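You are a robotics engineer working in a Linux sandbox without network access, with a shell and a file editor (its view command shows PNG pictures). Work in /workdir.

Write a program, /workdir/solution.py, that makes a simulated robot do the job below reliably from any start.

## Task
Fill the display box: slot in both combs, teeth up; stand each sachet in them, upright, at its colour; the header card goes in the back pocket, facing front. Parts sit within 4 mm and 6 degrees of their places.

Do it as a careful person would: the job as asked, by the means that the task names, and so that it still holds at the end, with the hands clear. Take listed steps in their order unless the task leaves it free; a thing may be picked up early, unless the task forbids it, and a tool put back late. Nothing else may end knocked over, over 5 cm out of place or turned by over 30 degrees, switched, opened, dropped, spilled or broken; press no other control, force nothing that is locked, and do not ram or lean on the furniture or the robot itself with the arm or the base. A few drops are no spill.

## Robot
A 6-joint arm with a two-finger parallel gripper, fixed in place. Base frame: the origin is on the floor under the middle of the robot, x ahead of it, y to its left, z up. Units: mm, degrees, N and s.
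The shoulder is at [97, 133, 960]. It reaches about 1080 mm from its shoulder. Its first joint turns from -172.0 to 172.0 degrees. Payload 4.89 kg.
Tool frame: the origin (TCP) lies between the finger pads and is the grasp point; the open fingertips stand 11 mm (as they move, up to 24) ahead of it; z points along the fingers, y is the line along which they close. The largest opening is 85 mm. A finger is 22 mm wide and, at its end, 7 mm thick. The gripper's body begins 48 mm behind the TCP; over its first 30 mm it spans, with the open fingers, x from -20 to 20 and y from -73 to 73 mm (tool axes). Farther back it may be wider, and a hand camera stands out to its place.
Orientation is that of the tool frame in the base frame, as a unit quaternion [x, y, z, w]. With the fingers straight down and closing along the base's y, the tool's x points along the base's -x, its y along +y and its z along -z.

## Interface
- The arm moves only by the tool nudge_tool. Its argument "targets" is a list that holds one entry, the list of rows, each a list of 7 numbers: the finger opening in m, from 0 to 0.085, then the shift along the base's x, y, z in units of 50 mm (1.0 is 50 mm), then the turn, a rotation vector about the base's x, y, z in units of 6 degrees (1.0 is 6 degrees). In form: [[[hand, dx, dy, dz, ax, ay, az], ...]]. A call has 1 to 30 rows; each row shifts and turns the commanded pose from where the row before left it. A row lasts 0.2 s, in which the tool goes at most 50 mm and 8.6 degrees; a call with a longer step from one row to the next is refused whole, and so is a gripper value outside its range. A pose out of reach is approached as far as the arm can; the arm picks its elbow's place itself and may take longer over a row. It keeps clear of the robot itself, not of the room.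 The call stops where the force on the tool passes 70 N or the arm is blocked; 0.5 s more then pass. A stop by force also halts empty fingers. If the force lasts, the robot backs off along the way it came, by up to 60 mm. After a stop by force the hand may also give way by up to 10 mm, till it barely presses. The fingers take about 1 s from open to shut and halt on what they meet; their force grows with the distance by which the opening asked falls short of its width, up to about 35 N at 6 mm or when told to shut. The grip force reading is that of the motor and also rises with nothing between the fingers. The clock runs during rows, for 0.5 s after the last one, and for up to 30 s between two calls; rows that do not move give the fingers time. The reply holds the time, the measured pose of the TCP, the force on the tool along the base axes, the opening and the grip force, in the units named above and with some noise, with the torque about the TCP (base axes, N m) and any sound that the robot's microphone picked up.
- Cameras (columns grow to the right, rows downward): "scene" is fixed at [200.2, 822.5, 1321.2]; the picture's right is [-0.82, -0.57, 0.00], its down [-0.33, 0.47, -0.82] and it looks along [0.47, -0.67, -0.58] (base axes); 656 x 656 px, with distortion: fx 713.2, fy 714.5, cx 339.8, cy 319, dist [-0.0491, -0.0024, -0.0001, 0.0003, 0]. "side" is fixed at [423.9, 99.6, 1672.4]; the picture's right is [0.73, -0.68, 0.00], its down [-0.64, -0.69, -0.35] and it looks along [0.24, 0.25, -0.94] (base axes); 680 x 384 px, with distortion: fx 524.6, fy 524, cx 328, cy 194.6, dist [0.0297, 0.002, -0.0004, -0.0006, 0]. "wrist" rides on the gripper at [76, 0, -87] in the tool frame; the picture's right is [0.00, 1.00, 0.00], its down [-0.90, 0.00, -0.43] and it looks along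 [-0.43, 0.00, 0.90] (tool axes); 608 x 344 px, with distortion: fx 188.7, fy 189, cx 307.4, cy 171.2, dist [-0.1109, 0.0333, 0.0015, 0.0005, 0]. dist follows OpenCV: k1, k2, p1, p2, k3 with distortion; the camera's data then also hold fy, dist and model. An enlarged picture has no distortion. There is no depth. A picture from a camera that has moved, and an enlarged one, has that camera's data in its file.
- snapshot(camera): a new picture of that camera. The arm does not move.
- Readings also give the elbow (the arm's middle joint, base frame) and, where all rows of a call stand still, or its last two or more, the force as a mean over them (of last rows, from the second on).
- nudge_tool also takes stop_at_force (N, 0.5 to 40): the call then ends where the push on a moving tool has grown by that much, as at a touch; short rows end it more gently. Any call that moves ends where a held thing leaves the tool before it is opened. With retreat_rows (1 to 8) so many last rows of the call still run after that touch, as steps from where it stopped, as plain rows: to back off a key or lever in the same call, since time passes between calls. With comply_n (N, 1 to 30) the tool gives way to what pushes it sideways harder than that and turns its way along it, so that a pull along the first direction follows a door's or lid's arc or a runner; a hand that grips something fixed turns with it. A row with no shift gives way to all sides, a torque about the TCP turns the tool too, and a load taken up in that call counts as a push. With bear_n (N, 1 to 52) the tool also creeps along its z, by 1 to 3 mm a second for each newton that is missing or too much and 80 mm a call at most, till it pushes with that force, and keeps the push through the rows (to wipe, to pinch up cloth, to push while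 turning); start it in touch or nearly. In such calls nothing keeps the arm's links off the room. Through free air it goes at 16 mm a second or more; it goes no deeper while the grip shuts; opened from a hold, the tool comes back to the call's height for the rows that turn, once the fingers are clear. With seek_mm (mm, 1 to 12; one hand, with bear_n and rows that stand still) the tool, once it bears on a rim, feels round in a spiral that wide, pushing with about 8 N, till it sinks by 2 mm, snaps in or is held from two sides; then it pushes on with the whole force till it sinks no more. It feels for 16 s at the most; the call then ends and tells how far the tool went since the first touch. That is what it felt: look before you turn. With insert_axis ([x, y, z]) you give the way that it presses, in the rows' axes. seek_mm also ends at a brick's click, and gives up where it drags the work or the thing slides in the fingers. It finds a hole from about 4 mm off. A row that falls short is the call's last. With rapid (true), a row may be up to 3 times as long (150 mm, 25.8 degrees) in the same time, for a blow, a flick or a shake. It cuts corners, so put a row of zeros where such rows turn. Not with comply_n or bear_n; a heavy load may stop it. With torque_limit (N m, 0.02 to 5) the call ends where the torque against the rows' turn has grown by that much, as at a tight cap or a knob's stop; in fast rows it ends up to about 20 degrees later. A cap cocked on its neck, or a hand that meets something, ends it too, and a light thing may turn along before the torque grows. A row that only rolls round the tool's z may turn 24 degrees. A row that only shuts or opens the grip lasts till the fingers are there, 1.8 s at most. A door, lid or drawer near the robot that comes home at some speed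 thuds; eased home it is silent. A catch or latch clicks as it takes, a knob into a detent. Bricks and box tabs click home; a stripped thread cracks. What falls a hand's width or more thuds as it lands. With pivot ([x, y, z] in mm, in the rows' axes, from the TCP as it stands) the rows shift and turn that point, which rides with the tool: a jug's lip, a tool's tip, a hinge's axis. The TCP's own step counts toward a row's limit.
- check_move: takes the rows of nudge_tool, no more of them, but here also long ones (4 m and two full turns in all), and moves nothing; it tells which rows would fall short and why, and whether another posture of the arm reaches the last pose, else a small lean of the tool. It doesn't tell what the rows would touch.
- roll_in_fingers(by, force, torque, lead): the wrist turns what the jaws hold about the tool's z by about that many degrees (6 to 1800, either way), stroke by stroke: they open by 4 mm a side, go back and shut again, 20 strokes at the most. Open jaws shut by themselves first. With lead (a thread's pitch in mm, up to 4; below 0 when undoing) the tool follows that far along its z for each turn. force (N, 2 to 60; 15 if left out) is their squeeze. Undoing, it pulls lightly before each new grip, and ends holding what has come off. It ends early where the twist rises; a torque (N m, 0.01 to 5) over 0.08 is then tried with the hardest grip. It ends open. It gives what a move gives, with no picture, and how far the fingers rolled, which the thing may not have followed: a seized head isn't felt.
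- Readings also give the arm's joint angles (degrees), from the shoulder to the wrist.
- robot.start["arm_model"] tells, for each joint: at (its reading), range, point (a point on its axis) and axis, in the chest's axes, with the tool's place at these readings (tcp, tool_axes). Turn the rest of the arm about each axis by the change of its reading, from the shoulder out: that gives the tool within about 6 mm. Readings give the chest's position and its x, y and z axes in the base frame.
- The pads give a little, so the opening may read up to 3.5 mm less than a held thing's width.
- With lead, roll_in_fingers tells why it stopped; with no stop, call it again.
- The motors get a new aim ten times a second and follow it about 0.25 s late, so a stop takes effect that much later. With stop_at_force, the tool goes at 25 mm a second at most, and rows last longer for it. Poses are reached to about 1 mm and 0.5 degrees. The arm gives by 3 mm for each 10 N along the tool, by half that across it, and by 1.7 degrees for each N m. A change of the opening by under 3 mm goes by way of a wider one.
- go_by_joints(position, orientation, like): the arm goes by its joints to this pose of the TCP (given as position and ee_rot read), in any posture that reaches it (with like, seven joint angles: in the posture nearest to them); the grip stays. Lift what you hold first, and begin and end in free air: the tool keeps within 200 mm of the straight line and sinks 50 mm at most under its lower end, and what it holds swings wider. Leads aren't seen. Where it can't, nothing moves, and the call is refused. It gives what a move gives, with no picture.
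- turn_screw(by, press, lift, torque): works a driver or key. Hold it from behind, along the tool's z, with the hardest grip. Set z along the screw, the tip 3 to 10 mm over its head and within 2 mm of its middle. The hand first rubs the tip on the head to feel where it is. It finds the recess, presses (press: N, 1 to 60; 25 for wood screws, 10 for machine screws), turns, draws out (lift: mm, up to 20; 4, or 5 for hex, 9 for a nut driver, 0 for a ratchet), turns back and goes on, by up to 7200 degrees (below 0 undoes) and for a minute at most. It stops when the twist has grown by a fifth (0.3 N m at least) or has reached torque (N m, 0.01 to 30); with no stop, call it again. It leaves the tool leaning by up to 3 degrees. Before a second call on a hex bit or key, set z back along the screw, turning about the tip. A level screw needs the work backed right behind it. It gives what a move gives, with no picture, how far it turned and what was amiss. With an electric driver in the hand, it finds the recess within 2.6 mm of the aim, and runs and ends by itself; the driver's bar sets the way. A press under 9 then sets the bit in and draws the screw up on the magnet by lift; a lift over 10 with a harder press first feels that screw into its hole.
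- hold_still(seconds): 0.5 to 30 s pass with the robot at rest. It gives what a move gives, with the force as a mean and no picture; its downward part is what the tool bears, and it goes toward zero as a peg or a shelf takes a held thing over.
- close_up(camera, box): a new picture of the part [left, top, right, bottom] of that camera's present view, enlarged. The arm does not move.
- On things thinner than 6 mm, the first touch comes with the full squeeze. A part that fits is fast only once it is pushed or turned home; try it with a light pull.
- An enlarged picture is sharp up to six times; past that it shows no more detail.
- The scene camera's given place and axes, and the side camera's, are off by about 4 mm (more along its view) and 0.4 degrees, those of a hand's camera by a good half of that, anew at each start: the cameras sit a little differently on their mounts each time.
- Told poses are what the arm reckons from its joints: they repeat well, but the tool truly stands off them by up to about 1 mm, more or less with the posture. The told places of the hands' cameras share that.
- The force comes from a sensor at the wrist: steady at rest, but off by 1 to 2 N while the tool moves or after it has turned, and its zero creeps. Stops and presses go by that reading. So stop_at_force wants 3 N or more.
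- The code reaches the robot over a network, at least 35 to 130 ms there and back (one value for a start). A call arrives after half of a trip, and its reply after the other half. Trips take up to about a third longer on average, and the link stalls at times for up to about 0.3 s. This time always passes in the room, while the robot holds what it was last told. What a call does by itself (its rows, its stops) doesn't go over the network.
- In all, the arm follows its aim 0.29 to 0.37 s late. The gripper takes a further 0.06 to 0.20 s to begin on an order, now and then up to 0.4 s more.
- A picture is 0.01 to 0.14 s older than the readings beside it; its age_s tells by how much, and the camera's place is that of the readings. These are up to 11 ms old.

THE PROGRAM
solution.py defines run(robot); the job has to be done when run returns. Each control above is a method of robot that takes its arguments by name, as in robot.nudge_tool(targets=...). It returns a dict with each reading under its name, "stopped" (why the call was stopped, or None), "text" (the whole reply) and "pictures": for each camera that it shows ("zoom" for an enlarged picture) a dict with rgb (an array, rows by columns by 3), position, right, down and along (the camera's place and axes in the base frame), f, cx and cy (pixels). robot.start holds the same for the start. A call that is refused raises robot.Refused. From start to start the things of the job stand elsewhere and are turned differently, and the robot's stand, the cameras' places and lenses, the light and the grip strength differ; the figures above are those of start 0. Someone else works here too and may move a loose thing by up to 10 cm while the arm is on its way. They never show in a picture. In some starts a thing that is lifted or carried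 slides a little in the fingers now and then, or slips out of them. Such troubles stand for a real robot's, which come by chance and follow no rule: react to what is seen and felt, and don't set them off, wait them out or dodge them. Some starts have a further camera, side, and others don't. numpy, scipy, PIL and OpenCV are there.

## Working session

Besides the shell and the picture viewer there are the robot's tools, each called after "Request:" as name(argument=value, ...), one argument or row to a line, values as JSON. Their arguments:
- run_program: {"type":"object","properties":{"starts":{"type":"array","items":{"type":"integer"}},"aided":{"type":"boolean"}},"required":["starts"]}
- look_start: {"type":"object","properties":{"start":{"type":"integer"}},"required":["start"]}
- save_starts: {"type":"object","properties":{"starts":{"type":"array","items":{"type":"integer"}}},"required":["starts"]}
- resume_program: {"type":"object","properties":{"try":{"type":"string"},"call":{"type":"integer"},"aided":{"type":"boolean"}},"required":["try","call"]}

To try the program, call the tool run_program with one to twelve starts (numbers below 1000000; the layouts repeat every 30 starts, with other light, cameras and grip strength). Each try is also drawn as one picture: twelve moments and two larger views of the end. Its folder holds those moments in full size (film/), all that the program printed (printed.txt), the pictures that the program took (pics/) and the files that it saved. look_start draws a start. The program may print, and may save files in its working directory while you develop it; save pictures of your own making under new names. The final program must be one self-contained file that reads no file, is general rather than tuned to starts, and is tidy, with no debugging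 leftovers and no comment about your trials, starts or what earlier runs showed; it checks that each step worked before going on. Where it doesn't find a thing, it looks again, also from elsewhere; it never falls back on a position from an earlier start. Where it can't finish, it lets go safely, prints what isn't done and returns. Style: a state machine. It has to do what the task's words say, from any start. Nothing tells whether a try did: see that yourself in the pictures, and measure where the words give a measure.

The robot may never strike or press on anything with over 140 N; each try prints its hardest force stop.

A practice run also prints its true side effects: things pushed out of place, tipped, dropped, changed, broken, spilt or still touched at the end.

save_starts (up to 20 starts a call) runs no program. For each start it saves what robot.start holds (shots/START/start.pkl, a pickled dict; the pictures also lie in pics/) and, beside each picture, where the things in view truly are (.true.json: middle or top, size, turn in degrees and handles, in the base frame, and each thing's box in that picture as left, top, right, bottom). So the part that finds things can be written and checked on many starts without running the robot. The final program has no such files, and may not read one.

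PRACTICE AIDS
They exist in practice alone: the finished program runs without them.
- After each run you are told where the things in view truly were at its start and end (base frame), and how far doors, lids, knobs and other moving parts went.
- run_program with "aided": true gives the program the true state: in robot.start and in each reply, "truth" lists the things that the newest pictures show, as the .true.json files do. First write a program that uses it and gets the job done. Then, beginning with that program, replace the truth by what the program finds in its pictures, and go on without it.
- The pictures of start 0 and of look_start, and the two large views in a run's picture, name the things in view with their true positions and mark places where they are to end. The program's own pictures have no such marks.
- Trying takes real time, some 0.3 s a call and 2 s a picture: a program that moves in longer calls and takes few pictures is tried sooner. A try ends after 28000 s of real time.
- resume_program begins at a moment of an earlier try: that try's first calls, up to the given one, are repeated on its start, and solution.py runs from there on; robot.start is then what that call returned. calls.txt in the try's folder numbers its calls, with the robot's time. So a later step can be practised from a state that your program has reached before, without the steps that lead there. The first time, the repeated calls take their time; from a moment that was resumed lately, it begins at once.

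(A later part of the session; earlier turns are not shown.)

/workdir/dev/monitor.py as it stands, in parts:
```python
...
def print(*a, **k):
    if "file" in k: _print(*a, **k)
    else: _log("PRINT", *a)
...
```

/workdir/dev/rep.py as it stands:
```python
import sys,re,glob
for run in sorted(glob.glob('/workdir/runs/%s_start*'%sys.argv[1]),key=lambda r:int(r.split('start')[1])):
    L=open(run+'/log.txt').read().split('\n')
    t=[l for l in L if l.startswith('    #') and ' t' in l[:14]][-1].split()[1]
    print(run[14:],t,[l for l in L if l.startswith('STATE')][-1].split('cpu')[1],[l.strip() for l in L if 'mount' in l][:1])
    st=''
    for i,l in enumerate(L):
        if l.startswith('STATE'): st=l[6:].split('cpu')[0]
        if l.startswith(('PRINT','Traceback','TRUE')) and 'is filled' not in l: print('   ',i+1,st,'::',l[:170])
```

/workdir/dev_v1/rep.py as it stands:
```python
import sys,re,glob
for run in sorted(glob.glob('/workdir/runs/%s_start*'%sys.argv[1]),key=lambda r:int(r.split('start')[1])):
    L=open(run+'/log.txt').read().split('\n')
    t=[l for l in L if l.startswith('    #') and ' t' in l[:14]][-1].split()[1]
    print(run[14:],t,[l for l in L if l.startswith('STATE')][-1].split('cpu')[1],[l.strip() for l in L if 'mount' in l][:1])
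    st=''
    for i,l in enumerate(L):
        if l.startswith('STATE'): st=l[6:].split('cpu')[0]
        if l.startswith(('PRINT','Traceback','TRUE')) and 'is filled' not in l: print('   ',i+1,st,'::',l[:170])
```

Request:
run_program(
  starts=[0,5,6,7,8,9,10,11,13,14,16,18],
  aided=true,
)

```text
start 0: the program ran to its end; ended at 438 s after 241 calls; force stops 0; side effects: none; picture: runs/012_start0/film.png
truly, at the start (base frame, mm): display box middle [722.0, 360.0, 748.0], turned -44.0 degrees; card comb middle [620.0, 260.0, 745.0], turned -46.0 degrees; card comb middle [646.0, 286.0, 745.0], turned -46.0 degrees; mint sachet middle [792.0, 175.0, 764.0], turned 46.0 degrees; mint sachet middle [507.0, 503.0, 764.0], turned 31.0 degrees; mint sachet middle [859.0, 110.0, 764.0], turned 46.0 degrees; chamomile sachet middle [539.0, 449.0, 764.0], turned 31.0 degrees; chamomile sachet middle [837.0, 132.0, 764.0], turned 46.0 degrees; chamomile sachet middle [491.0, 529.0, 764.0], turned 31.0 degrees; hibiscus sachet middle [815.0, 153.0, 764.0], turned 46.0 degrees; hibiscus sachet middle [523.0, 476.0, 764.0], turned 31.0 degrees; hibiscus sachet middle [555.0, 423.0, 764.0], turned 31.0 degrees; header card middle [599.0, 570.0, 791.0], turned -60.0 degrees; comb rack middle [633.0, 273.0, 728.0], turned 44.0 degrees
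truly, at the end (base frame, mm): display box middle [720.0, 361.0, 748.0], turned -43.0 degrees; card comb middle [698.0, 336.0, 745.0], turned -43.0 degrees; card comb middle [739.0, 380.0, 745.0], turned -43.0 degrees; mint sachet middle [657.0, 417.0, 776.0], turned 46.0 degrees; mint sachet middle [671.0, 403.0, 776.0], turned 46.0 degrees; mint sachet middle [687.0, 388.0, 776.0], turned 47.0 degrees; chamomile sachet middle [703.0, 373.0, 776.0], turned 46.0 degrees; chamomile sachet middle [718.0, 358.0, 776.0], turned 47.0 degrees; chamomile sachet middle [733.0, 345.0, 776.0], turned 46.0 degrees; hibiscus sachet middle [766.0, 315.0, 776.0], turned 46.0 degrees; hibiscus sachet middle [780.0, 300.0, 776.0], turned 46.0 degrees; hibiscus sachet middle [748.0, 330.0, 776.0], turned 46.0 degrees; header card middle [762.0, 407.0, 791.0], turned -44.0 degrees; comb rack middle [633.0, 273.0, 728.0], turned 44.0 degrees; sachet rack middle [827.0, 142.0, 734.0], turned -45.0 degrees; sachet rack middle [524.0, 473.0, 734.0], turned -59.0 degrees

start 5: the program ran to its end; ended at 435 s after 245 calls; force stops 0; side effects: none; picture: runs/012_start5/film.png
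truly, at the start (base frame, mm): display box middle [870.0, 417.0, 748.0], turned -45.0 degrees; card comb middle [749.0, 333.0, 745.0], turned -40.0 degrees; card comb middle [772.0, 361.0, 745.0], turned -40.0 degrees; mint sachet middle [910.0, 238.0, 764.0], turned 33.0 degrees; mint sachet middle [612.0, 539.0, 764.0], turned 20.0 degrees; mint sachet middle [960.0, 159.0, 764.0], turned 33.0 degrees; chamomile sachet middle [634.0, 481.0, 764.0], turned 20.0 degrees; chamomile sachet middle [944.0, 185.0, 764.0], turned 33.0 degrees; chamomile sachet middle [601.0, 568.0, 764.0], turned 20.0 degrees; hibiscus sachet middle [927.0, 212.0, 764.0], turned 33.0 degrees; hibiscus sachet middle [623.0, 510.0, 764.0], turned 20.0 degrees; hibiscus sachet middle [645.0, 452.0, 764.0], turned 20.0 degrees; header card middle [712.0, 595.0, 791.0], turned -34.0 degrees
truly, at the end (base frame, mm): display box middle [868.0, 418.0, 748.0], turned -45.0 degrees; card comb middle [843.0, 394.0, 745.0], turned -45.0 degrees; card comb middle [886.0, 437.0, 745.0], turned -45.0 degrees; mint sachet middle [804.0, 477.0, 776.0], turned 45.0 degrees; mint sachet middle [835.0, 446.0, 776.0], turned 45.0 degrees; mint sachet middle [817.0, 462.0, 776.0], turned 45.0 degrees; chamomile sachet middle [865.0, 416.0, 776.0], turned 45.0 degrees; chamomile sachet middle [848.0, 432.0, 776.0], turned 45.0 degrees; chamomile sachet middle [881.0, 401.0, 776.0], turned 45.0 degrees; hibiscus sachet middle [895.0, 387.0, 776.0], turned 45.0 degrees; hibiscus sachet middle [926.0, 355.0, 776.0], turned 45.0 degrees; hibiscus sachet middle [911.0, 371.0, 776.0], turned 45.0 degrees; header card middle [910.0, 461.0, 791.0], turned -45.0 degrees; comb rack middle [760.0, 347.0, 728.0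], turned 50.0 degrees; sachet rack middle [936.0, 198.0, 734.0], turned -57.0 degrees; crimping iron cord middle [949.0, 610.0, 729.0]

start 6: the program ran to its end; ended at 451 s after 249 calls; force stops 0; side effects: none; picture: runs/012_start6/film.png
truly, at the start (base frame, mm): display box middle [799.0, 417.0, 748.0], turned -45.0 degrees; card comb middle [722.0, 297.0, 745.0], turned -41.0 degrees; card comb middle [746.0, 324.0, 745.0], turned -41.0 degrees; mint sachet middle [870.0, 247.0, 764.0], turned 40.0 degrees; mint sachet middle [531.0, 488.0, 764.0], turned 50.0 degrees; mint sachet middle [930.0, 175.0, 764.0], turned 40.0 degrees; chamomile sachet middle [578.0, 448.0, 764.0], turned 50.0 degrees; chamomile sachet middle [910.0, 199.0, 764.0], turned 40.0 degrees; chamomile sachet middle [507.0, 508.0, 764.0], turned 50.0 degrees; hibiscus sachet middle [890.0, 223.0, 764.0], turned 40.0 degrees; hibiscus sachet middle [554.0, 468.0, 764.0], turned 50.0 degrees; hibiscus sachet middle [602.0, 428.0, 764.0], turned 50.0 degrees; header card middle [653.0, 557.0, 791.0], turned -36.0 degrees; sachet rack middle [554.0, 468.0, 734.0], turned -40.0 degrees; comb rack middle [734.0, 310.0, 728.0], turned 49.0 degrees
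truly, at the end (base frame, mm): display box middle [798.0, 419.0, 748.0], turned -44.0 degrees; card comb middle [774.0, 395.0, 745.0], turned -44.0 degrees; card comb middle [816.0, 438.0, 745.0], turned -44.0 degrees; mint sachet middle [732.0, 478.0, 776.0], turned 46.0 degrees; mint sachet middle [764.0, 447.0, 776.0], turned 46.0 degrees; mint sachet middle [750.0, 462.0, 776.0], turned 46.0 degrees; chamomile sachet middle [780.0, 432.0, 776.0], turned 46.0 degrees; chamomile sachet middle [796.0, 416.0, 776.0], turned 46.0 degrees; chamomile sachet middle [810.0, 401.0, 776.0], turned 46.0 degrees; hibiscus sachet middle [840.0, 373.0, 776.0], turned 46.0 degrees; hibiscus sachet middle [856.0, 356.0, 776.0], turned 46.0 degrees; hibiscus sachet middle [826.0, 386.0, 776.0], turned 46.0 degrees; header card middle [840.0, 462.0, 791.0], turned -45.0 degrees; comb rack middle [734.0, 310.0, 728.0], turned 49.0 degrees; sachet rack middle [900.0, 211.0, 734.0], turned -50.0 degrees; crimping iron cord middle [879.0, 610.0, 729.0]

start 7: the program ran to its end; ended at 449 s after 248 calls; force stops 0; side effects: none; picture: runs/012_start7/film.png
truly, at the start (base frame, mm): display box middle [725.0, 357.0, 748.0], turned -47.0 degrees; card comb middle [605.0, 261.0, 745.0], turned -50.0 degrees; card comb middle [633.0, 284.0, 745.0], turned -50.0 degrees; mint sachet middle [762.0, 155.0, 764.0], turned 60.0 degrees; mint sachet middle [474.0, 478.0, 764.0], turned 48.0 degrees; mint sachet middle [842.0, 108.0, 764.0], turned 60.0 degrees; chamomile sachet middle [519.0, 436.0, 764.0], turned 48.0 degrees; chamomile sachet middle [815.0, 124.0, 764.0], turned 60.0 degrees; chamomile sachet middle [451.0, 499.0, 764.0], turned 48.0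 degrees; hibiscus sachet middle [789.0, 139.0, 764.0], turned 60.0 degrees; hibiscus sachet middle [497.0, 457.0, 764.0], turned 48.0 degrees; hibiscus sachet middle [542.0, 415.0, 764.0], turned 48.0 degrees; header card middle [581.0, 504.0, 791.0], turned -45.0 degrees
truly, at the end (base frame, mm): display box middle [724.0, 359.0, 748.0], turned -46.0 degrees; card comb middle [700.0, 336.0, 745.0], turned -46.0 degrees; card comb middle [744.0, 377.0, 745.0], turned -46.0 degrees; mint sachet middle [662.0, 418.0, 776.0], turned 43.0 degrees; mint sachet middle [691.0, 389.0, 776.0], turned 44.0 degrees; mint sachet middle [677.0, 403.0, 776.0], turned 44.0 degrees; chamomile sachet middle [707.0, 372.0, 776.0], turned 43.0 degrees; chamomile sachet middle [722.0, 357.0, 776.0], turned 44.0 degrees; chamomile sachet middle [736.0, 341.0, 776.0], turned 44.0 degrees; hibiscus sachet middle [766.0, 310.0, 776.0], turned 44.0 degrees; hibiscus sachet middle [781.0, 294.0, 776.0], turned 44.0 degrees; hibiscus sachet middle [751.0, 326.0, 776.0], turned 44.0 degrees; header card middle [769.0, 403.0, 791.0], turned -47.0 degrees; comb rack middle [620.0, 273.0, 728.0], turned 40.0 degrees; card rack middle [580.0, 503.0, 733.0], turned 45.0 degrees; crimping iron cord middle [808.0, 539.0, 729.0]

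start 8: the program ran to its end; ended at 483 s after 264 calls; force stops 0; side effects: none; picture: runs/012_start8/film.png
truly, at the start (base frame, mm): display box middle [758.0, 377.0, 748.0], turned -26.0 degrees; card comb middle [628.0, 252.0, 745.0], turned -38.0 degrees; card comb middle [650.0, 281.0, 745.0], turned -38.0 degrees; mint sachet middle [836.0, 229.0, 764.0], turned 51.0 degrees; mint sachet middle [523.0, 495.0, 764.0], turned 44.0 degrees; mint sachet middle [908.0, 170.0, 764.0], turned 51.0 degrees; chamomile sachet middle [566.0, 450.0, 764.0], turned 44.0 degrees; chamomile sachet middle [884.0, 190.0, 764.0], turned 51.0 degrees; chamomile sachet middle [502.0, 517.0, 764.0], turned 44.0 degrees; hibiscus sachet middle [860.0, 209.0, 764.0], turned 51.0 degrees; hibiscus sachet middle [545.0, 472.0, 764.0], turned 44.0 degrees; hibiscus sachet middle [588.0, 427.0, 764.0], turned 44.0 degrees; header card middle [592.0, 592.0, 791.0], turned -42.0 degrees
truly, at the end (base frame, mm): display box middle [755.0, 380.0, 748.0], turned -26.0 degrees; card comb middle [739.0, 349.0, 745.0], turned -26.0 degrees; card comb middle [765.0, 404.0, 745.0], turned -26.0 degrees; mint sachet middle [675.0, 414.0, 776.0], turned 64.0 degrees; mint sachet middle [712.0, 396.0, 776.0], turned 64.0 degrees; mint sachet middle [694.0, 405.0, 776.0], turned 64.0 degrees; chamomile sachet middle [733.0, 385.0, 776.0], turned 64.0 degrees; chamomile sachet middle [753.0, 377.0, 776.0], turned 64.0 degrees; chamomile sachet middle [771.0, 368.0, 776.0], turned 64.0 degrees; hibiscus sachet middle [809.0, 350.0, 776.0], turned 64.0 degrees; hibiscus sachet middle [830.0, 339.0, 776.0], turned 64.0 degrees; hibiscus sachet middle [790.0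, 359.0, 776.0], turned 64.0 degrees; header card middle [781.0, 436.0, 791.0], turned -26.0 degrees; sachet rack middle [873.0, 199.0, 734.0], turned -39.0 degrees; comb rack middle [640.0, 267.0, 728.0], turned 52.0 degrees; crimping iron cord middle [843.0, 575.0, 729.0]

start 9: the program ran to its end; ended at 468 s after 257 calls; force stops 0; side effects: none; picture: runs/012_start9/film.png
truly, at the start (base frame, mm): display box middle [763.0, 319.0, 748.0], turned -46.0 degrees; card comb middle [625.0, 188.0, 745.0], turned -54.0 degrees; card comb middle [654.0, 209.0, 745.0], turned -54.0 degrees; mint sachet middle [799.0, 149.0, 764.0], turned 43.0 degrees; mint sachet middle [496.0, 411.0, 764.0], turned 53.0 degrees; mint sachet middle [862.0, 81.0, 764.0], turned 43.0 degrees; chamomile sachet middle [546.0, 374.0, 764.0], turned 53.0 degrees; chamomile sachet middle [841.0, 104.0, 764.0], turned 43.0 degrees; chamomile sachet middle [471.0, 429.0, 764.0], turned 53.0 degrees; hibiscus sachet middle [820.0, 126.0, 764.0], turned 43.0 degrees; hibiscus sachet middle [521.0, 392.0, 764.0], turned 53.0 degrees; hibiscus sachet middle [571.0, 355.0, 764.0], turned 53.0 degrees; header card middle [640.0, 487.0, 791.0], turned -31.0 degrees; sachet rack middle [521.0, 392.0, 734.0], turned -37.0 degrees; comb rack middle [639.0, 198.0, 728.0], turned 36.0 degrees; card rack middle [639.0, 485.0, 733.0], turned 59.0 degrees
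truly, at the end (base frame, mm): display box middle [762.0, 322.0, 748.0], turned -45.0 degrees; card comb middle [738.0, 298.0, 745.0], turned -45.0 degrees; card comb middle [780.0, 340.0, 745.0], turned -45.0 degrees; mint sachet middle [699.0, 380.0, 776.0], turned 45.0 degrees; mint sachet middle [729.0, 350.0, 776.0], turned 45.0 degrees; mint sachet middle [712.0, 366.0, 776.0], turned 45.0 degrees; chamomile sachet middle [744.0, 335.0, 776.0], turned 45.0 degrees; chamomile sachet middle [759.0, 318.0, 776.0], turned 45.0 degrees; chamomile sachet middle [774.0, 304.0, 776.0], turned 45.0 degrees; hibiscus sachet middle [803.0, 275.0, 776.0], turned 45.0 degrees; hibiscus sachet middle [820.0, 258.0, 776.0], turned 45.0 degrees; hibiscus sachet middle [789.0, 289.0, 776.0], turned 45.0 degrees; header card middle [806.0, 366.0, 791.0], turned -45.0 degrees; sachet rack middle [830.0, 115.0, 734.0], turned -47.0 degrees; comb rack middle [640.0, 199.0, 728.0], turned 36.0 degrees; crimping iron plug middle [1064.0, 279.0, 764.0], turned -135.0 degrees

start 10: the program ran to its end; ended at 601 s after 350 calls; force stops 0; side effects: none; picture: runs/012_start10/film.png
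truly, at the start (base frame, mm): display box middle [694.0, 459.0, 748.0], turned -46.0 degrees; card comb middle [588.0, 328.0, 745.0], turned -42.0 degrees; card comb middle [612.0, 355.0, 745.0], turned -42.0 degrees; mint sachet middle [719.0, 257.0, 764.0], turned 61.0 degrees; mint sachet middle [416.0, 524.0, 764.0], turned 64.0 degrees; mint sachet middle [801.0, 212.0, 764.0], turned 61.0 degrees; chamomile sachet middle [471.0, 497.0, 764.0], turned 64.0 degrees; chamomile sachet middle [773.0, 227.0, 764.0], turned 61.0 degrees; chamomile sachet middle [388.0, 538.0, 764.0], turned 64.0 degrees; hibiscus sachet middle [746.0, 242.0, 764.0], turned 61.0 degrees; hibiscus sachet middle [443.0, 511.0, 764.0], turned 64.0 degrees; hibiscus sachet middle [499.0, 484.0, 764.0], turned 64.0 degrees; header card middle [559.0, 633.0, 791.0], turned -34.0 degrees; comb rack middle [600.0, 342.0, 728.0], turned 48.0 degrees; sachet rack middle [443.0, 511.0, 734.0], turned -26.0 degrees; card rack middle [558.0, 631.0, 733.0], turned 56.0 degrees
truly, at the end (base frame, mm): display box middle [696.0, 464.0, 748.0], turned -44.0 degrees; card comb middle [672.0, 439.0, 745.0], turned -44.0 degrees; card comb middle [715.0, 483.0, 745.0], turned -44.0 degrees; mint sachet middle [633.0, 521.0, 776.0], turned 45.0 degrees; mint sachet middle [663.0, 492.0, 776.0], turned 45.0 degrees; mint sachet middle [647.0, 508.0, 776.0], turned 45.0 degrees; chamomile sachet middle [679.0, 476.0, 776.0], turned 45.0 degrees; chamomile sachet middle [694.0, 461.0, 776.0], turned 45.0 degrees; chamomile sachet middle [709.0, 446.0, 776.0], turned 45.0 degrees; hibiscus sachet middle [740.0, 416.0, 776.0], turned 45.0 degrees; hibiscus sachet middle [755.0, 401.0, 776.0], turned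 46.0 degrees; hibiscus sachet middle [525.0, 461.0, 743.0], turned 80.0 degrees; header card middle [739.0, 509.0, 791.0], turned -45.0 degrees; comb rack middle [601.0, 342.0, 728.0], turned 48.0 degrees; sachet rack middle [761.0, 234.0, 734.0], turned -30.0 degrees; crimping iron plug middle [993.0, 421.0, 764.0], turned -135.0 degrees
truly, parts that move: crimping iron jaw turns from 16 (shut) to 0 (open) degrees: 16 at the start, 16 to 16 on the way, 16 at the end

start 11: the program ran to its end; ended at 524 s after 282 calls; force stops 0; side effects: none; picture: runs/012_start11/film.png
truly, at the start (base frame, mm): display box middle [789.0, 505.0, 748.0], turned -43.0 degrees; card comb middle [684.0, 357.0, 745.0], turned -39.0 degrees; card comb middle [707.0, 386.0, 745.0], turned -39.0 degrees; mint sachet middle [820.0, 284.0, 764.0], turned 35.0 degrees; mint sachet middle [540.0, 610.0, 764.0], turned 42.0 degrees; mint sachet middle [874.0, 208.0, 764.0], turned 35.0 degrees; chamomile sachet middle [582.0, 564.0, 764.0], turned 42.0 degrees; chamomile sachet middle [856.0, 234.0, 764.0], turned 35.0 degrees; chamomile sachet middle [519.0, 633.0, 764.0], turned 42.0 degrees; hibiscus sachet middle [838.0, 259.0, 764.0], turned 35.0 degrees; hibiscus sachet middle [561.0, 587.0, 764.0], turned 42.0 degrees; hibiscus sachet middle [602.0, 541.0, 764.0], turned 42.0 degrees; header card middle [649.0, 693.0, 791.0], turned -39.0 degrees; comb rack middle [696.0, 372.0, 728.0], turned 51.0 degrees; sachet rack middle [847.0, 246.0, 734.0], turned -55.0 degrees
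truly, at the end (base frame, mm): display box middle [788.0, 507.0, 748.0], turned -43.0 degrees; card comb middle [764.0, 482.0, 745.0], turned -43.0 degrees; card comb middle [805.0, 526.0, 745.0], turned -43.0 degrees; mint sachet middle [722.0, 563.0, 776.0], turned 47.0 degrees; mint sachet middle [752.0, 535.0, 776.0], turned 47.0 degrees; mint sachet middle [738.0, 549.0, 776.0], turned 47.0 degrees; chamomile sachet middle [769.0, 519.0, 776.0], turned 47.0 degrees; chamomile sachet middle [785.0, 505.0, 776.0], turned 47.0 degrees; chamomile sachet middle [801.0, 490.0, 776.0], turned 47.0 degrees; hibiscus sachet middle [847.0, 446.0, 776.0], turned 47.0 degrees; hibiscus sachet middle [830.0, 461.0, 776.0], turned 47.0 degrees; hibiscus sachet middle [816.0, 475.0, 776.0], turned 47.0 degrees; header card middle [828.0, 551.0, 791.0], turned -43.0 degrees; comb rack middle [696.0, 372.0, 728.0], turned 51.0 degrees; sachet rack middle [847.0, 247.0, 734.0], turned -54.0 degrees; crimping iron cord middle [879.0, 681.0, 729.0]

start 13: the program ran to its end; ended at 515 s after 279 calls; force stops 0; side effects: none; picture: runs/012_start13/film.png
truly, at the start (base frame, mm): display box middle [919.0, 387.0, 748.0], turned -38.0 degrees; card comb middle [723.0, 321.0, 745.0], turned -58.0 degrees; card comb middle [754.0, 340.0, 745.0], turned -58.0 degrees; mint sachet middle [871.0, 198.0, 764.0], turned 50.0 degrees; mint sachet middle [616.0, 547.0, 764.0], turned 58.0 degrees; mint sachet middle [942.0, 138.0, 764.0], turned 50.0 degrees; chamomile sachet middle [669.0, 514.0, 764.0], turned 58.0 degrees; chamomile sachet middle [918.0, 158.0, 764.0], turned 50.0 degrees; chamomile sachet middle [590.0, 563.0, 764.0], turned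 58.0 degrees; hibiscus sachet middle [894.0, 178.0, 764.0], turned 50.0 degrees; hibiscus sachet middle [643.0, 530.0, 764.0], turned 58.0 degrees; hibiscus sachet middle [695.0, 497.0, 764.0], turned 58.0 degrees; header card middle [722.0, 619.0, 791.0], turned -43.0 degrees
truly, at the end (base frame, mm): display box middle [917.0, 387.0, 748.0], turned -37.0 degrees; card comb middle [896.0, 359.0, 745.0], turned -38.0 degrees; card comb middle [933.0, 407.0, 745.0], turned -38.0 degrees; mint sachet middle [847.0, 436.0, 776.0], turned 52.0 degrees; mint sachet middle [864.0, 423.0, 776.0], turned 52.0 degrees; mint sachet middle [944.0, 136.0, 764.0], turned 50.0 degrees; chamomile sachet middle [915.0, 384.0, 776.0], turned 52.0 degrees; chamomile sachet middle [898.0, 396.0, 776.0], turned 52.0 degrees; chamomile sachet middle [931.0, 370.0, 776.0], turned 52.0 degrees; hibiscus sachet middle [948.0, 357.0, 776.0], turned 52.0 degrees; hibiscus sachet middle [982.0, 331.0, 776.0], turned 52.0 degrees; hibiscus sachet middle [965.0, 344.0, 776.0], turned 52.0 degrees; header card middle [952.0, 435.0, 791.0], turned -37.0 degrees; comb rack middle [738.0, 331.0, 728.0], turned 33.0 degrees; sachet rack middle [909.0, 166.0, 734.0], turned -40.0 degrees; crimping iron cord middle [949.0, 610.0, 729.0]
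truly, parts that move: crimping iron jaw turns from 16 (shut) to 0 (open) degrees: 16 at the start, 16 to 16 on the way, 16 at the end

start 14: the program ran to its end; ended at 429 s after 239 calls; force stops 0; side effects: none; picture: runs/012_start14/film.png
truly, at the start (base frame, mm): display box middle [729.0, 407.0, 748.0], turned -43.0 degrees; card comb middle [605.0, 299.0, 745.0], turned -52.0 degrees; card comb middle [633.0, 321.0, 745.0], turned -52.0 degrees; mint sachet middle [761.0, 221.0, 764.0], turned 31.0 degrees; mint sachet middle [468.0, 489.0, 764.0], turned 59.0 degrees; mint sachet middle [808.0, 141.0, 764.0], turned 31.0 degrees; chamomile sachet middle [521.0, 457.0, 764.0], turned 59.0 degrees; chamomile sachet middle [792.0, 168.0, 764.0], turned 31.0 degrees; chamomile sachet middle [441.0, 505.0, 764.0], turned 59.0 degrees; hibiscus sachet middle [776.0, 195.0, 764.0], turned 31.0 degrees; hibiscus sachet middle [494.0, 473.0, 764.0], turned 59.0 degrees; hibiscus sachet middle [548.0, 441.0, 764.0], turned 59.0 degrees; header card middle [547.0, 610.0, 791.0], turned -12.0 degrees; sachet rack middle [494.0, 473.0, 734.0], turned -31.0 degrees
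truly, at the end (base frame, mm): display box middle [728.0, 410.0, 748.0], turned -43.0 degrees; card comb middle [705.0, 385.0, 745.0], turned -43.0 degrees; card comb middle [745.0, 429.0, 745.0], turned -43.0 degrees; mint sachet middle [662.0, 465.0, 776.0], turned 48.0 degrees; mint sachet middle [677.0, 451.0, 776.0], turned 48.0 degrees; mint sachet middle [694.0, 436.0, 776.0], turned 48.0 degrees; chamomile sachet middle [709.0, 422.0, 776.0], turned 48.0 degrees; chamomile sachet middle [725.0, 407.0, 776.0], turned 47.0 degrees; chamomile sachet middle [741.0, 393.0, 776.0], turned 47.0 degrees; hibiscus sachet middle [773.0, 364.0, 776.0], turned 47.0 degrees; hibiscus sachet middle [788.0, 349.0, 776.0], turned 47.0 degrees; hibiscus sachet middle [756.0, 378.0, 776.0], turned 47.0 degrees; header card middle [769.0, 455.0, 791.0], turned -43.0 degrees; comb rack middle [619.0, 310.0, 728.0], turned 37.0 degrees; sachet rack middle [786.0, 180.0, 734.0], turned -60.0 degrees; crimping iron plug middle [1029.0, 385.0, 764.0], turned -135.0 degrees

start 16: the program ran to its end; ended at 553 s after 317 calls; force stops 0; side effects: none; picture: runs/012_start16/film.png
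truly, at the start (base frame, mm): display box middle [781.0, 460.0, 748.0], turned 148.0 degrees; card comb middle [670.0, 349.0, 745.0], turned -42.0 degrees; card comb middle [694.0, 376.0, 745.0], turned -42.0 degrees; mint sachet middle [857.0, 314.0, 764.0], turned 35.0 degrees; mint sachet middle [493.0, 595.0, 764.0], turned 48.0 degrees; mint sachet middle [910.0, 238.0, 764.0], turned 35.0 degrees; chamomile sachet middle [539.0, 553.0, 764.0], turned 48.0 degrees; chamomile sachet middle [892.0, 264.0, 764.0], turned 35.0 degrees; chamomile sachet middle [470.0, 616.0, 764.0], turned 48.0 degrees; hibiscus sachet middle [874.0, 289.0, 764.0], turned 35.0 degrees; hibiscus sachet middle [516.0, 574.0, 764.0], turned 48.0 degrees; hibiscus sachet middle [562.0, 533.0, 764.0], turned 48.0 degrees; header card middle [627.0, 606.0, 791.0], turned -40.0 degrees; sachet rack middle [516.0, 574.0, 734.0], turned -42.0 degrees; comb rack middle [682.0, 362.0, 728.0], turned 48.0 degrees
truly, at the end (base frame, mm): display box middle [779.0, 461.0, 748.0], turned 148.0 degrees; card comb middle [798.0, 490.0, 745.0], turned -32.0 degrees; card comb middle [766.0, 439.0, 745.0], turned -33.0 degrees; mint sachet middle [855.0, 419.0, 776.0], turned 58.0 degrees; mint sachet middle [493.0, 595.0, 764.0], turned 48.0 degrees; mint sachet middle [910.0, 238.0, 764.0], turned 35.0 degrees; chamomile sachet middle [782.0, 465.0, 776.0], turned 57.0 degrees; chamomile sachet middle [802.0, 452.0, 776.0], turned 57.0 degrees; chamomile sachet middle [763.0, 476.0, 776.0], turned 57.0 degrees; hibiscus sachet middle [745.0, 487.0, 776.0], turned 57.0 degrees; hibiscus sachet middle [709.0, 511.0, 776.0], turned 58.0 degrees; hibiscus sachet middle [727.0, 499.0, 776.0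], turned 58.0 degrees; header card middle [746.0, 410.0, 791.0], turned 148.0 degrees; card rack middle [626.0, 605.0, 733.0], turned 50.0 degrees; comb rack middle [682.0, 362.0, 728.0], turned 48.0 degrees; sachet rack middle [516.0, 574.0, 734.0], turned -42.0 degrees
truly, parts that move: crimping iron jaw turns from 16 (shut) to 0 (open) degrees: 16 at the start, 16 to 16 on the way, 16 at the end

start 18: the program ran to its end; ended at 480 s after 273 calls; force stops 0; side effects: none; picture: runs/012_start18/film.png
truly, at the start (base frame, mm): display box middle [799.0, 488.0, 748.0], turned -45.0 degrees; card comb middle [697.0, 371.0, 745.0], turned -34.0 degrees; card comb middle [718.0, 401.0, 745.0], turned -34.0 degrees; mint sachet middle [851.0, 299.0, 764.0], turned 52.0 degrees; mint sachet middle [541.0, 646.0, 764.0], turned 36.0 degrees; mint sachet middle [925.0, 242.0, 764.0], turned 52.0 degrees; chamomile sachet middle [578.0, 596.0, 764.0], turned 36.0 degrees; chamomile sachet middle [900.0, 261.0, 764.0], turned 52.0 degrees; chamomile sachet middle [523.0, 672.0, 764.0], turned 36.0 degrees; hibiscus sachet middle [876.0, 280.0, 764.0], turned 52.0 degrees; hibiscus sachet middle [560.0, 621.0, 764.0], turned 36.0 degrees; hibiscus sachet middle [596.0, 571.0, 764.0], turned 36.0 degrees; header card middle [687.0, 681.0, 791.0], turned -50.0 degrees; sachet rack middle [560.0, 621.0, 734.0], turned -54.0 degrees
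truly, at the end (base frame, mm): display box middle [798.0, 489.0, 748.0], turned -45.0 degrees; card comb middle [774.0, 465.0, 745.0], turned -45.0 degrees; card comb middle [817.0, 507.0, 745.0], turned -45.0 degrees; mint sachet middle [735.0, 546.0, 776.0], turned 44.0 degrees; mint sachet middle [764.0, 518.0, 776.0], turned 44.0 degrees; mint sachet middle [750.0, 532.0, 776.0], turned 44.0 degrees; chamomile sachet middle [779.0, 502.0, 776.0], turned 44.0 degrees; chamomile sachet middle [795.0, 488.0, 776.0], turned 44.0 degrees; chamomile sachet middle [811.0, 470.0, 776.0], turned 44.0 degrees; hibiscus sachet middle [841.0, 440.0, 776.0], turned 44.0 degrees; hibiscus sachet middle [855.0, 425.0, 776.0], turned 44.0 degrees; hibiscus sachet middle [826.0, 456.0, 776.0], turned 44.0 degrees; header card middle [840.0, 531.0, 791.0], turned -45.0 degrees; comb rack middle [707.0, 386.0, 728.0], turned 55.0 degrees; crimping iron cord middle [879.0, 681.0, 729.0]; card rack middle [684.0, 679.0, 733.0], turned 40.0 degrees
truly, parts that move: crimping iron jaw turns from 16 (shut) to 0 (open) degrees: 16 at the start, 16 to 16 on the way, 16 at the end
```

```bash
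cd /workdir/dev && python3 rep.py 012 | cut -c1-190 | uniq -f2 -c | head -90
```

```text
      1 012_start0 t438  21 ['mount [1.15, 2.57, -2.85, 0.22, 0.13, -0.04]']
      1     608 report header card | header card  :: TRUE ok [2.4 5.1] []
      1 012_start5 t434  23 ['mount [0.81, 3.85, -0.44, 0.11, -0.13, 0.08]']
      1     596 report header card | header card  :: PRINT Not done: front comb
      1     611 report header card | header card  :: TRUE ok [3.1 5. ] []
      1 012_start6 t451  21 ['mount [1.62, 1.63, 2.37, 0.19, 0.11, -0.11]']
      1     604 report header card | header card  :: PRINT Not done: green sachet in slot 1
      1     619 report header card | header card  :: TRUE ok [2.9 5. ] []
      1 012_start7 t448  20 ['mount [0.08, 1.43, -1.72, -0.02, 0.11, 0.13]']
      1     601 report header card | header card  :: PRINT Not done: back comb, front comb
      1     616 report header card | header card  :: TRUE ok [2. 5.] []
      1 012_start8 t482  25 ['mount [0.13, 0.61, 1.08, 0.14, -0.03, -0.16]']
      1     286 grasp yellow sachet | yellow sachet in slot 4  :: PRINT grasp: stopped in row 3: the held thing left the tool; the commanded pose is now the measured one
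      1     640 report header card | header card  :: PRINT Not done: green sachet in slot 3, red sachet in slot 7
      1     655 report header card | header card  :: TRUE ok [2.9 5. ] []
      1 012_start9 t467  22 ['mount [2.38, 1.73, 0.13, 0.11, -0.0, 0.26]']
      1     95 insert comb | back comb  :: PRINT the comb caught on the way in
      1     627 report header card | header card  :: PRINT Not done: green sachet in slot 2, red sachet in slot 8
      1     642 report header card | header card  :: TRUE ok [2.3 5. ] []
      1 012_start10 t600  27 ['mount [-2.39, -0.84, 1.95, 0.2, 0.1, 0.23]']
      6     426 insert red sachet | red sachet in slot 7  :: PRINT the red sachet caught on the way in
      2     526 insert red sachet | red sachet in slot 7  :: PRINT insert: the red sachet met something over the box
      6     554 insert red sachet | red sachet in slot 7  :: PRINT the red sachet caught on the way in
      1     642 approach red sachet | red sachet in slot 7  :: PRINT approach: the red sachet is not where it was
      1     828 report header card | header card  :: PRINT Not done: red sachet in slot 7
      1     843 report header card | header card  :: TRUE BAD [22.2  4.1] ['red sachet in slot 7 [  0.  -22.2   0. ] 0/-1']
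      1 012_start11 t524  32 ['mount [-0.0, 1.29, -2.1, 0.23, -0.16, -0.01]']
      2     238 approach green sachet | green sachet in slot 3  :: PRINT approach: no grip on the green sachet reaches its place
      1     472 grasp red sachet | red sachet in slot 7  :: PRINT grasp: the red sachet is not between the fingers
      1     699 report header card | header card  :: PRINT Not done: green sachet in slot 3
      1     714 report header card | header card  :: TRUE ok [2.6 4. ] []
      1 012_start13 t514  37 ['mount [-1.76, 0.69, -1.43, -0.07, -0.18, 0.03]']
      5     234 approach green sachet | green sachet in slot 3  :: PRINT approach: no grip on the green sachet reaches its place
      1     701 report header card | header card  :: PRINT Not done: back comb, green sachet in slot 3
      1     716 report header card | header card  :: TRUE BAD [21.2  2. ] ['green sachet in slot 3 [ 0.9 21.2  0. ] 0/-1']
      1 012_start14 t428  20 ['mount [1.48, 3.77, -0.66, 0.14, -0.06, -0.09]']
      1     596 report header card | header card  :: TRUE ok [1.3 1. ] []
      1 012_start16 t552  59 ['mount [-0.74, -0.05, 1.1, 0.01, 0.17, 0.21]']
      5     196 approach green sachet | green sachet in slot 2  :: PRINT approach: no grip on the green sachet reaches its place
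      5     346 approach green sachet | green sachet in slot 3  :: PRINT approach: no grip on the green sachet reaches its place
      1     830 report header card | header card  :: PRINT Not done: green sachet in slot 2, green sachet in slot 3, yellow sachet in slot 4, yellow sachet in slot 6
      1     845 report header card | header card  :: TRUE BAD [43.9  5.1] ['green sachet in slot 2 [-0.7 22.5  0. ] 0/0', 'green sachet in slot 3 [-0.7 43.9  0. ] 0/0']
      1 012_start18 t479  25 ['mount [-0.28, 3.93, 0.33, 0.32, -0.18, -0.11]']
      2     524 grasp header card | header card  :: PRINT grasp: the fingers met something at the header card
      1     666 report header card | header card  :: TRUE ok [2.2 4.1] []
```

```bash
cd /workdir/runs && sed -n "395,440p" 012_start10/log.txt | grep -v "  miss" | cut -c1-210; echo; sed -n "505,530p" 012_start10/log.txt | grep -v "  miss" | cut -c1-210; echo ---11;  sed -n "458,473p" 012_start11/log.txt | grep -v "  miss" | cut -c1-210; echo ---18;  sed -n "510,526p" 012_start18/log.txt | grep -v "  miss" | cut -c1-210; echo ---8;  sed -n "276,288p" 012_start8/log.txt | grep -v "  miss" | cut -c1-210
```

```text
  fit yellow sachet v1 agree 0.77 colour 0.87 moved [-0.5 -2.5  0.6 -1.3  0.  -0.3] err [ 0.2 -1.9  1. ] yaw -0.3 tilt 0/1.3
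STATE choose yellow sachet | yellow sachet in slot 6 cpu 17
STATE approach red sachet | red sachet in slot 7 cpu 17
  grip (array([ 0.,  0., 78.]), array([ 0., -0.,  0.]), 0)
    #164 t286 n10 d[-276.7   93.2  -13. ] -> [462.0, 504.0, 862.3] F[0.5, 0.5, -0.7] T[-0.09, 0.08, 0.0] w22.0 q7 -24 
    #165 shot 39 f 378
  fit red sachet v1 agree 0.86 colour 0.84 moved [0.1 1.2 0.  0.9 0.  0.9] err [ 0.5 -1.1  0.5] yaw 0.5 tilt 0/0.4
STATE grasp red sachet | red sachet in slot 7 cpu 17
    #166 t288 n4 d[ 39.4 -19.6 -17.2] -> [501.5, 484.3, 844.3] F[0.2, -0.1, -1.1] T[-0.01, 0.04, -0.02] w22.0 q7 -29 
    #167 t290 n5 d[ -0.   -0.1 -42. ] -> [501.3, 484.5, 802.3] F[0.4, -0.4, -0.1] T[0.07, 0.05, 0.01] w22.0 q7 -29 
    #168 t292 n3 d[0. 0. 0.] -> [501.0, 484.4, 802.3] F[0.2, -0.4, 0.6] T[0.08, 0.04, 0.01] w5.2 q7 -29 
    #169 t293 n4 d[ 0.  0. 30.] -> [500.9, 484.2, 832.5] F[-0.1, 0.2, -0.8] T[-0.03, -0.01, -0.01] w3.5 q7 -29 
    #170 t294 n3 d[ 0.2 -0.3 70.1] -> [502.0, 483.6, 902.6] F[0.4, 0.3, -0.8] T[-0.04, 0.07, -0.01] w3.5 q7 -29 
STATE carry red sachet | red sachet in slot 7 cpu 17
    #171 t297 n8 d[221.2 -56.7  13.7] -> [723.0, 426.1, 916.5] F[0.1, 0.1, 1.0] T[-0.02, 0.01, 0.01] w3.5 q7 -21 
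    #172 shot 40 f 456
  fit display box v1 agree 0.67 colour 0.71 moved [ 0.2 -0.1  0.1 -0.   0.  -0. ] err [0.4 0.7 1. ] yaw -0.0 tilt 0/0.0
STATE insert red sachet | red sachet in slot 7 cpu 17
    #173 t300 n7 d[ -0.   0. -56.] -> [723.0, 426.6, 860.2] F[0.0, -0.6, 0.4] T[0.11, -0.01, 0.01] w3.5 q7 -21 
    #174 t301 n1 d[-0.1  0.1  0. ] -> [723.0, 426.6, 860.2] F[0.0, -0.5, 0.6] T[0.09, -0.01, 0.0] w3.5 q7 -21 
    #175 t306 n20 d[ -0.1   0.1 -23. ] -> [723.2, 426.5, 838.7] F[0.4, -0.1, -0.6] T[0.0, 0.06, 0.0] w3.5 q7 -21 
    #176 t307 n9 d[ -0.1   0.1 -26.3] -> [722.9, 427.2, 833.1] F[0.1, 0.3, 0.7] T[-0.05, -0.03, 0.0] w3.5 q7 -21 stopped in row 4: the force on the tool changed by as much as was asked; the commanded pose now l
PRINT the red sachet caught on the way in
    #177 t308 n3 d[-0.1 -0.4 27.2] -> [723.5, 426.5, 859.8] F[-0.5, 0.2, -0.1] T[-0.03, -0.05, -0.01] w3.5 q7 -21 
STATE insert red sachet | red sachet in slot 7 cpu 17
    #178 t309 n2 d[-0.2  0.1  0.1] -> [722.6, 426.9, 860.0] F[0.3, 0.2, 0.1] T[0.0, 0.03, 0.0] w3.5 q7 -21 
    #179 shot 41 f 382
  fit display box v1 agree 0.86 colour 0.80 moved [-0.2 -0.  -0.   0.   0.  -0. ] err [0.2 0.7 1. ] yaw -0.0 tilt 0/0.0
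    #180 t310 n1 d[-0.1  0.1  0. ] -> [722.6, 426.9, 860.0] F[0.2, -0.1, 0.2] T[0.03, 0.01, -0.01] w3.5 q7 -21 
    #181 t315 n20 d[  0.    0.  -22.9] -> [722.8, 427.0, 837.8] F[0.3, 0.1, 0.6] T[-0.02, 0.05, 0.02] w3.5 q7 -21 
    #182 t317 n9 d[ -0.   -0.  -26.1] -> [722.6, 427.2, 833.0] F[0.3, 0.2, 0.6] T[-0.02, 0.03, 0.0] w3.5 q7 -21 stopped in row 5: the force on the tool changed by as much as was asked; the commanded pose now li
PRINT the red sachet caught on the way in
    #183 t318 n3 d[ 0.  -0.2 27.3] -> [722.5, 426.8, 860.0] F[-0.3, -0.2, -0.2] T[0.01, -0.05, -0.02] w3.5 q7 -20 

    #213 shot 46 f 376
  fit red sachet v1 agree 0.28 colour 0.39 moved [ 0.6  1.9 -0.   0.5 -0.   3.3] err [ 1.1  0.8 19.2] yaw 3.8 tilt 0/0.7
  fit red sachet v1 agree 0.61 colour 0.95 moved [-2.4  4.9  0.1 -0.5  0.  -0.3] err [-2.   4.6 19.4] yaw 0.2 tilt 0/0.2
STATE grasp red sachet | red sachet in slot 7 cpu 18
    #214 t369 n4 d[ 35.2 -19.4 -18. ] -> [496.1, 484.8, 863.3] F[0.8, -0.3, 0.3] T[0.05, 0.11, 0.0] w22.0 q7 -28 
    #215 t372 n5 d[ -0.   -0.2 -42. ] -> [496.0, 484.8, 821.4] F[0.1, -0.2, -0.3] T[0.03, 0.02, -0.01] w22.0 q7 -28 
    #216 t374 n3 d[0. 0. 0.] -> [496.0, 484.8, 821.4] F[0.0, -0.5, 0.3] T[0.1, 0.02, 0.05] w3.5 q7 -28 
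    #217 t375 n4 d[ 0.  0. 30.] -> [495.9, 484.7, 851.1] F[-0.1, 0.0, -0.3] T[0.01, 0.0, -0.03] w3.5 q7 -28 
    #218 t376 n3 d[ 0.1 -0.3 70.1] -> [495.2, 484.2, 921.8] F[0.1, -0.2, -0.5] T[0.04, 0.02, -0.02] w3.5 q7 -28 
STATE carry red sachet | red sachet in slot 7 cpu 18
    #219 t379 n8 d[227.9 -56.2  -5.1] -> [724.0, 427.4, 916.6] F[-0.2, -0.9, 0.1] T[0.15, -0.03, 0.01] w3.5 q7 -21 
    #220 shot 47 f 456
  fit display box v1 agree 0.75 colour 0.88 moved [ 0.5 -1.2  0.1  0.   0.  -0.4] err [-0.   1.2  0.9] yaw -0.1 tilt 0/0.0
STATE insert red sachet | red sachet in slot 7 cpu 18
    #221 t382 n7 d[ -0.8  -1.2 -56. ] -> [723.5, 426.4, 863.4] F[0.4, 0.3, 0.6] T[-0.04, 0.05, 0.01] w3.5 q7 -21 stopped in row 7: the force on the tool changed by as much as was asked; the commanded pose now l
PRINT insert: the red sachet met something over the box
STATE recover red sachet | red sachet in slot 7 cpu 18
    #222 t384 n4 d[ 0.  0. 57.] -> [723.6, 426.3, 920.3] F[0.4, 0.4, -0.4] T[-0.06, 0.07, -0.02] w3.5 q7 -21 
STATE carry red sachet | red sachet in slot 7 cpu 18
---11
    #182 t339 n8 d[-193.7   61.4  -11.4] -> [631.0, 508.8, 862.8] F[-1.0, -1.0, 0.7] T[0.13, -0.14, 0.01] w22.0 q7 -10 
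    #183 shot 46 f 366
  fit red sachet v1 agree 0.88 colour 0.96 moved [ 0.3 -0.9  0.4 -0.9  0.   0.2] err [0.8 0.8 2.1] yaw -0.1 tilt 0/0.0
STATE grasp red sachet | red sachet in slot 7 cpu 26
    #184 t341 n4 d[-29.1  33.3 -16.9] -> [602.0, 542.0, 846.3] F[-0.4, 0.2, 0.4] T[-0.04, -0.05, 0.0] w22.0 q7 -7 
    #185 t343 n5 d[  0.   0. -42.] -> [602.1, 542.2, 804.4] F[-0.1, 0.1, -0.1] T[-0.01, -0.01, 0.0] w22.0 q7 -7 
    #186 t345 n3 d[0. 0. 0.] -> [602.0, 542.2, 804.5] F[-0.8, 0.3, 0.5] T[-0.03, -0.12, -0.01] w5.2 q7 -7 
    #187 t346 n4 d[ 0.  0. 30.] -> [601.9, 541.9, 834.5] F[-0.5, -0.2, -0.9] T[0.03, -0.09, -0.02] w2.0 q7 -7 
    #188 t348 n3 d[ 0.1  0.  69.8] -> [602.2, 542.0, 903.5] F[-0.8, 0.3, -1.1] T[-0.03, -0.13, -0.03] w2.0 q7 -7 
PRINT grasp: the red sachet is not between the fingers
STATE recover red sachet | red sachet in slot 7 cpu 26
---18
STATE choose red sachet | red sachet in slot 9 cpu 18
STATE approach header card | header card cpu 18
  grip (array([  0.,   0., 131.]), array([180.,  20.,   0.]), 0)
    #213 t379 n13 d[-224.1  269.3   85.6] -> [655.5, 651.9, 958.6] F[0.2, 0.6, 0.0] T[-0.09, 0.03, 0.01] w29.9 q7 -1 
    #214 shot 47 f 606
    #215 t383 n17 d[-13.2  -9.9 -43.6] -> [643.0, 641.1, 915.3] F[-1.2, 0.5, -2.2] T[-0.12, -0.4, -0.08] w29.9 q7 -85 
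    #216 shot 48 f 311
  fit header card v2 agree 0.88 colour 0.66 moved [-1.2 -1.7 -0.2 -0.6 -0.1 -0.1] err [0.2 0.4 0.2] yaw -0.3 tilt 2/1.4
STATE grasp header card | header card cpu 19
    #217 t385 n4 d[ 31.2  27.9 -19.7] -> [673.7, 669.9, 895.8] F[-1.0, 0.7, -2.3] T[-0.13, -0.4, -0.11] w29.9 q7 -85 
    #218 t387 n5 d[  3.1   2.5 -41.8] -> [675.8, 671.1, 882.3] F[-0.1, 0.5, 0.5] T[-0.03, -0.03, -0.02] w29.9 q7 -85 stopped in row 3: the force on the tool changed by as much as was asked; the commanded pose n
PRINT grasp: the fingers met something at the header card
STATE recover header card | header card cpu 19
    #219 t388 n3 d[-2.1 -2.3 37.7] -> [672.7, 667.9, 918.9] F[0.2, 0.0, 0.4] T[0.02, 0.02, -0.03] w29.9 q7 -85 
---8
  fit yellow sachet v1 agree 0.85 colour 0.52 moved [-3.2  2.1 -0.1  1.  -0.  -0.8] err [ 0.3 -1.   0.4] yaw -0.2 tilt 0/0.8
STATE grasp yellow sachet | yellow sachet in slot 4 cpu 16
    #113 t204 n4 d[ 28.2 -33.1 -16.8] -> [567.1, 449.2, 844.3] F[0.1, -0.3, 0.6] T[0.03, 0.01, 0.0] w21.9 q7 -14 
    #114 t206 n5 d[  0.  -0. -42.] -> [567.1, 449.1, 802.2] F[0.0, 0.3, -0.2] T[-0.04, 0.01, -0.01] w21.9 q7 -14 
    #115 t208 n3 d[0. 0. 0.] -> [567.0, 449.2, 802.3] F[-0.1, 0.6, -0.6] T[0.01, 0.08, -0.01] w5.3 q7 -14 
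    #116 t209 n4 d[ 0.  0. 30.] -> [567.2, 449.3, 832.4] F[0.1, 0.2, -0.5] T[-0.03, 0.02, -0.01] w2.7 q7 -14 
    #117 t210 n3 d[ 0.  -0.  70.1] -> [567.3, 448.8, 847.2] F[0.3, 0.1, -1.1] T[-0.03, 0.05, 0.01] w0.0 q7 -14 stopped in row 3: the held thing left the tool; the commanded pose is now the measured one
PRINT grasp: stopped in row 3: the held thing left the tool; the commanded pose is now the measured one
STATE recover yellow sachet | yellow sachet in slot 4 cpu 16
    #118 t212 n5 d[ 0.   0.  72.7] -> [567.0, 448.8, 921.4] F[0.0, 0.3, -0.2] T[-0.04, 0.0, -0.02] w0.0 q7 -14 
```

```bash
cd /workdir/dev && cat > slides.py <<'EOF'
import re,numpy as np,glob,sys
for f in sorted(glob.glob('/workdir/runs/%s_*/log.txt'%sys.argv[1]),key=lambda r:int(r.split('start')[1].split('/')[0])):
    out=[];prev=last=None;ws=[]
    for l in open(f):
        if re.match(r'    #\d+ t',l):
            d=np.array(re.search(r'd\[(.*?)\]',l).group(1).split(),float); p=np.array(re.search(r'-> \[(.*?)\]',l).group(1).split(','),float)
            if prev is not None: last=(p[2]-(prev[2]+d[2]+3), float(re.search(r' w([\d.]+)',l).group(1)))
            prev=p
        if l.startswith('STATE release'): out.append('%s%.0f%s'%(l.split()[2][0].upper(),last[0],'(w%.1f)'%last[1] if 'sachet' in l and last[1]<4.9 else ''))
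    print(f[18:-8],' '.join(out))
EOF
python3 slides.py 012; grep -h "miss" ../runs/012_start0/log.txt | sed -n 20,34p
```

```text
start0 C2 C1 G-1 G-0 G0 Y-1 Y1 Y1 R1 R1 R-1 H-1
start5 C2 C1 G-0 G-1 G2 Y0 Y2 Y1 R-2 R2 R2 H-2
start6 C1 C0 G-1 G-0 G1 Y1 Y0 Y1 R1 R-0 R1 H-1
start7 C1 C1 G0 G0 G2 Y1 Y-1 Y2 R1 R0 R1 H-0
start8 C2 C1 G-1 G-0 G-0 Y-1 Y-1 Y-2 R4 R-1 R0 H-0
start9 C1 C0 G0 G-1 G0 Y-0 Y0 Y-1 R1 R-1 R-1 H-1
start10 C16 C1 G2 G5 G-1 Y0 Y1 Y-2 R1 R-1 H-0
start11 C1 C1 G0 G2 G2 Y1 Y-0 Y2 R1 R2 R-0 H-3
start13 C1 C1 G2 G1 Y-0 Y1 Y-0 R1 R-0 R-0 H-2
start14 C1 C1 G-1 G-0 G0 Y1 Y0 Y-1 R0 R0 R0 H-1
start16 C1 C2 G3 Y0 Y1 Y1 R1 R7 R0 H0
start18 C1 C1 G1 G1 G1 Y-1 Y2 Y1 R0 R2 R-1 H-3
      miss [-0.  -0.7 -0.2] [-0.08, 0.03, -0.0]
      miss [-0.2 -0.3 -0. ] [0.09, 0.21, 0.02]
      miss [-0.2 -0.1  0.1] [0.24, 0.27, 0.04]
      miss [0.2 0.1 0.5] [0.24, 0.27, 0.2]
      miss [ 0.1 -0.5  0.1] [-0.13, -0.32, 0.16]
      miss [ 0.  -0.3 -0.1] [-0.15, -0.14, 0.09]
      miss [ 0.3 -0.4  0.3] [0.24, 0.27, 0.16]
      miss [ 0.3 -0.1 -0.1] [-0.02, -0.09, 0.03]
      miss [-0.4 -0.2  0.5] [-0.02, -0.09, 0.09]
      miss [-0.4 -0.  -0.4] [-0.06, -0.13, -0.14]
      miss [-0.2 -0.   1. ] [-0.06, -0.13, -0.14]
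      miss [0.4 0.4 0.5] [0.15, 0.37, 0.0]
      miss [-0.2  0.1  0.8] [0.15, 0.06, 0.21]
      miss [ 0.  -0.3  0.1] [0.01, 0.26, 0.02]
      miss [ 0.4 -0.1  0.1] [0.02, 0.26, -0.08]
```

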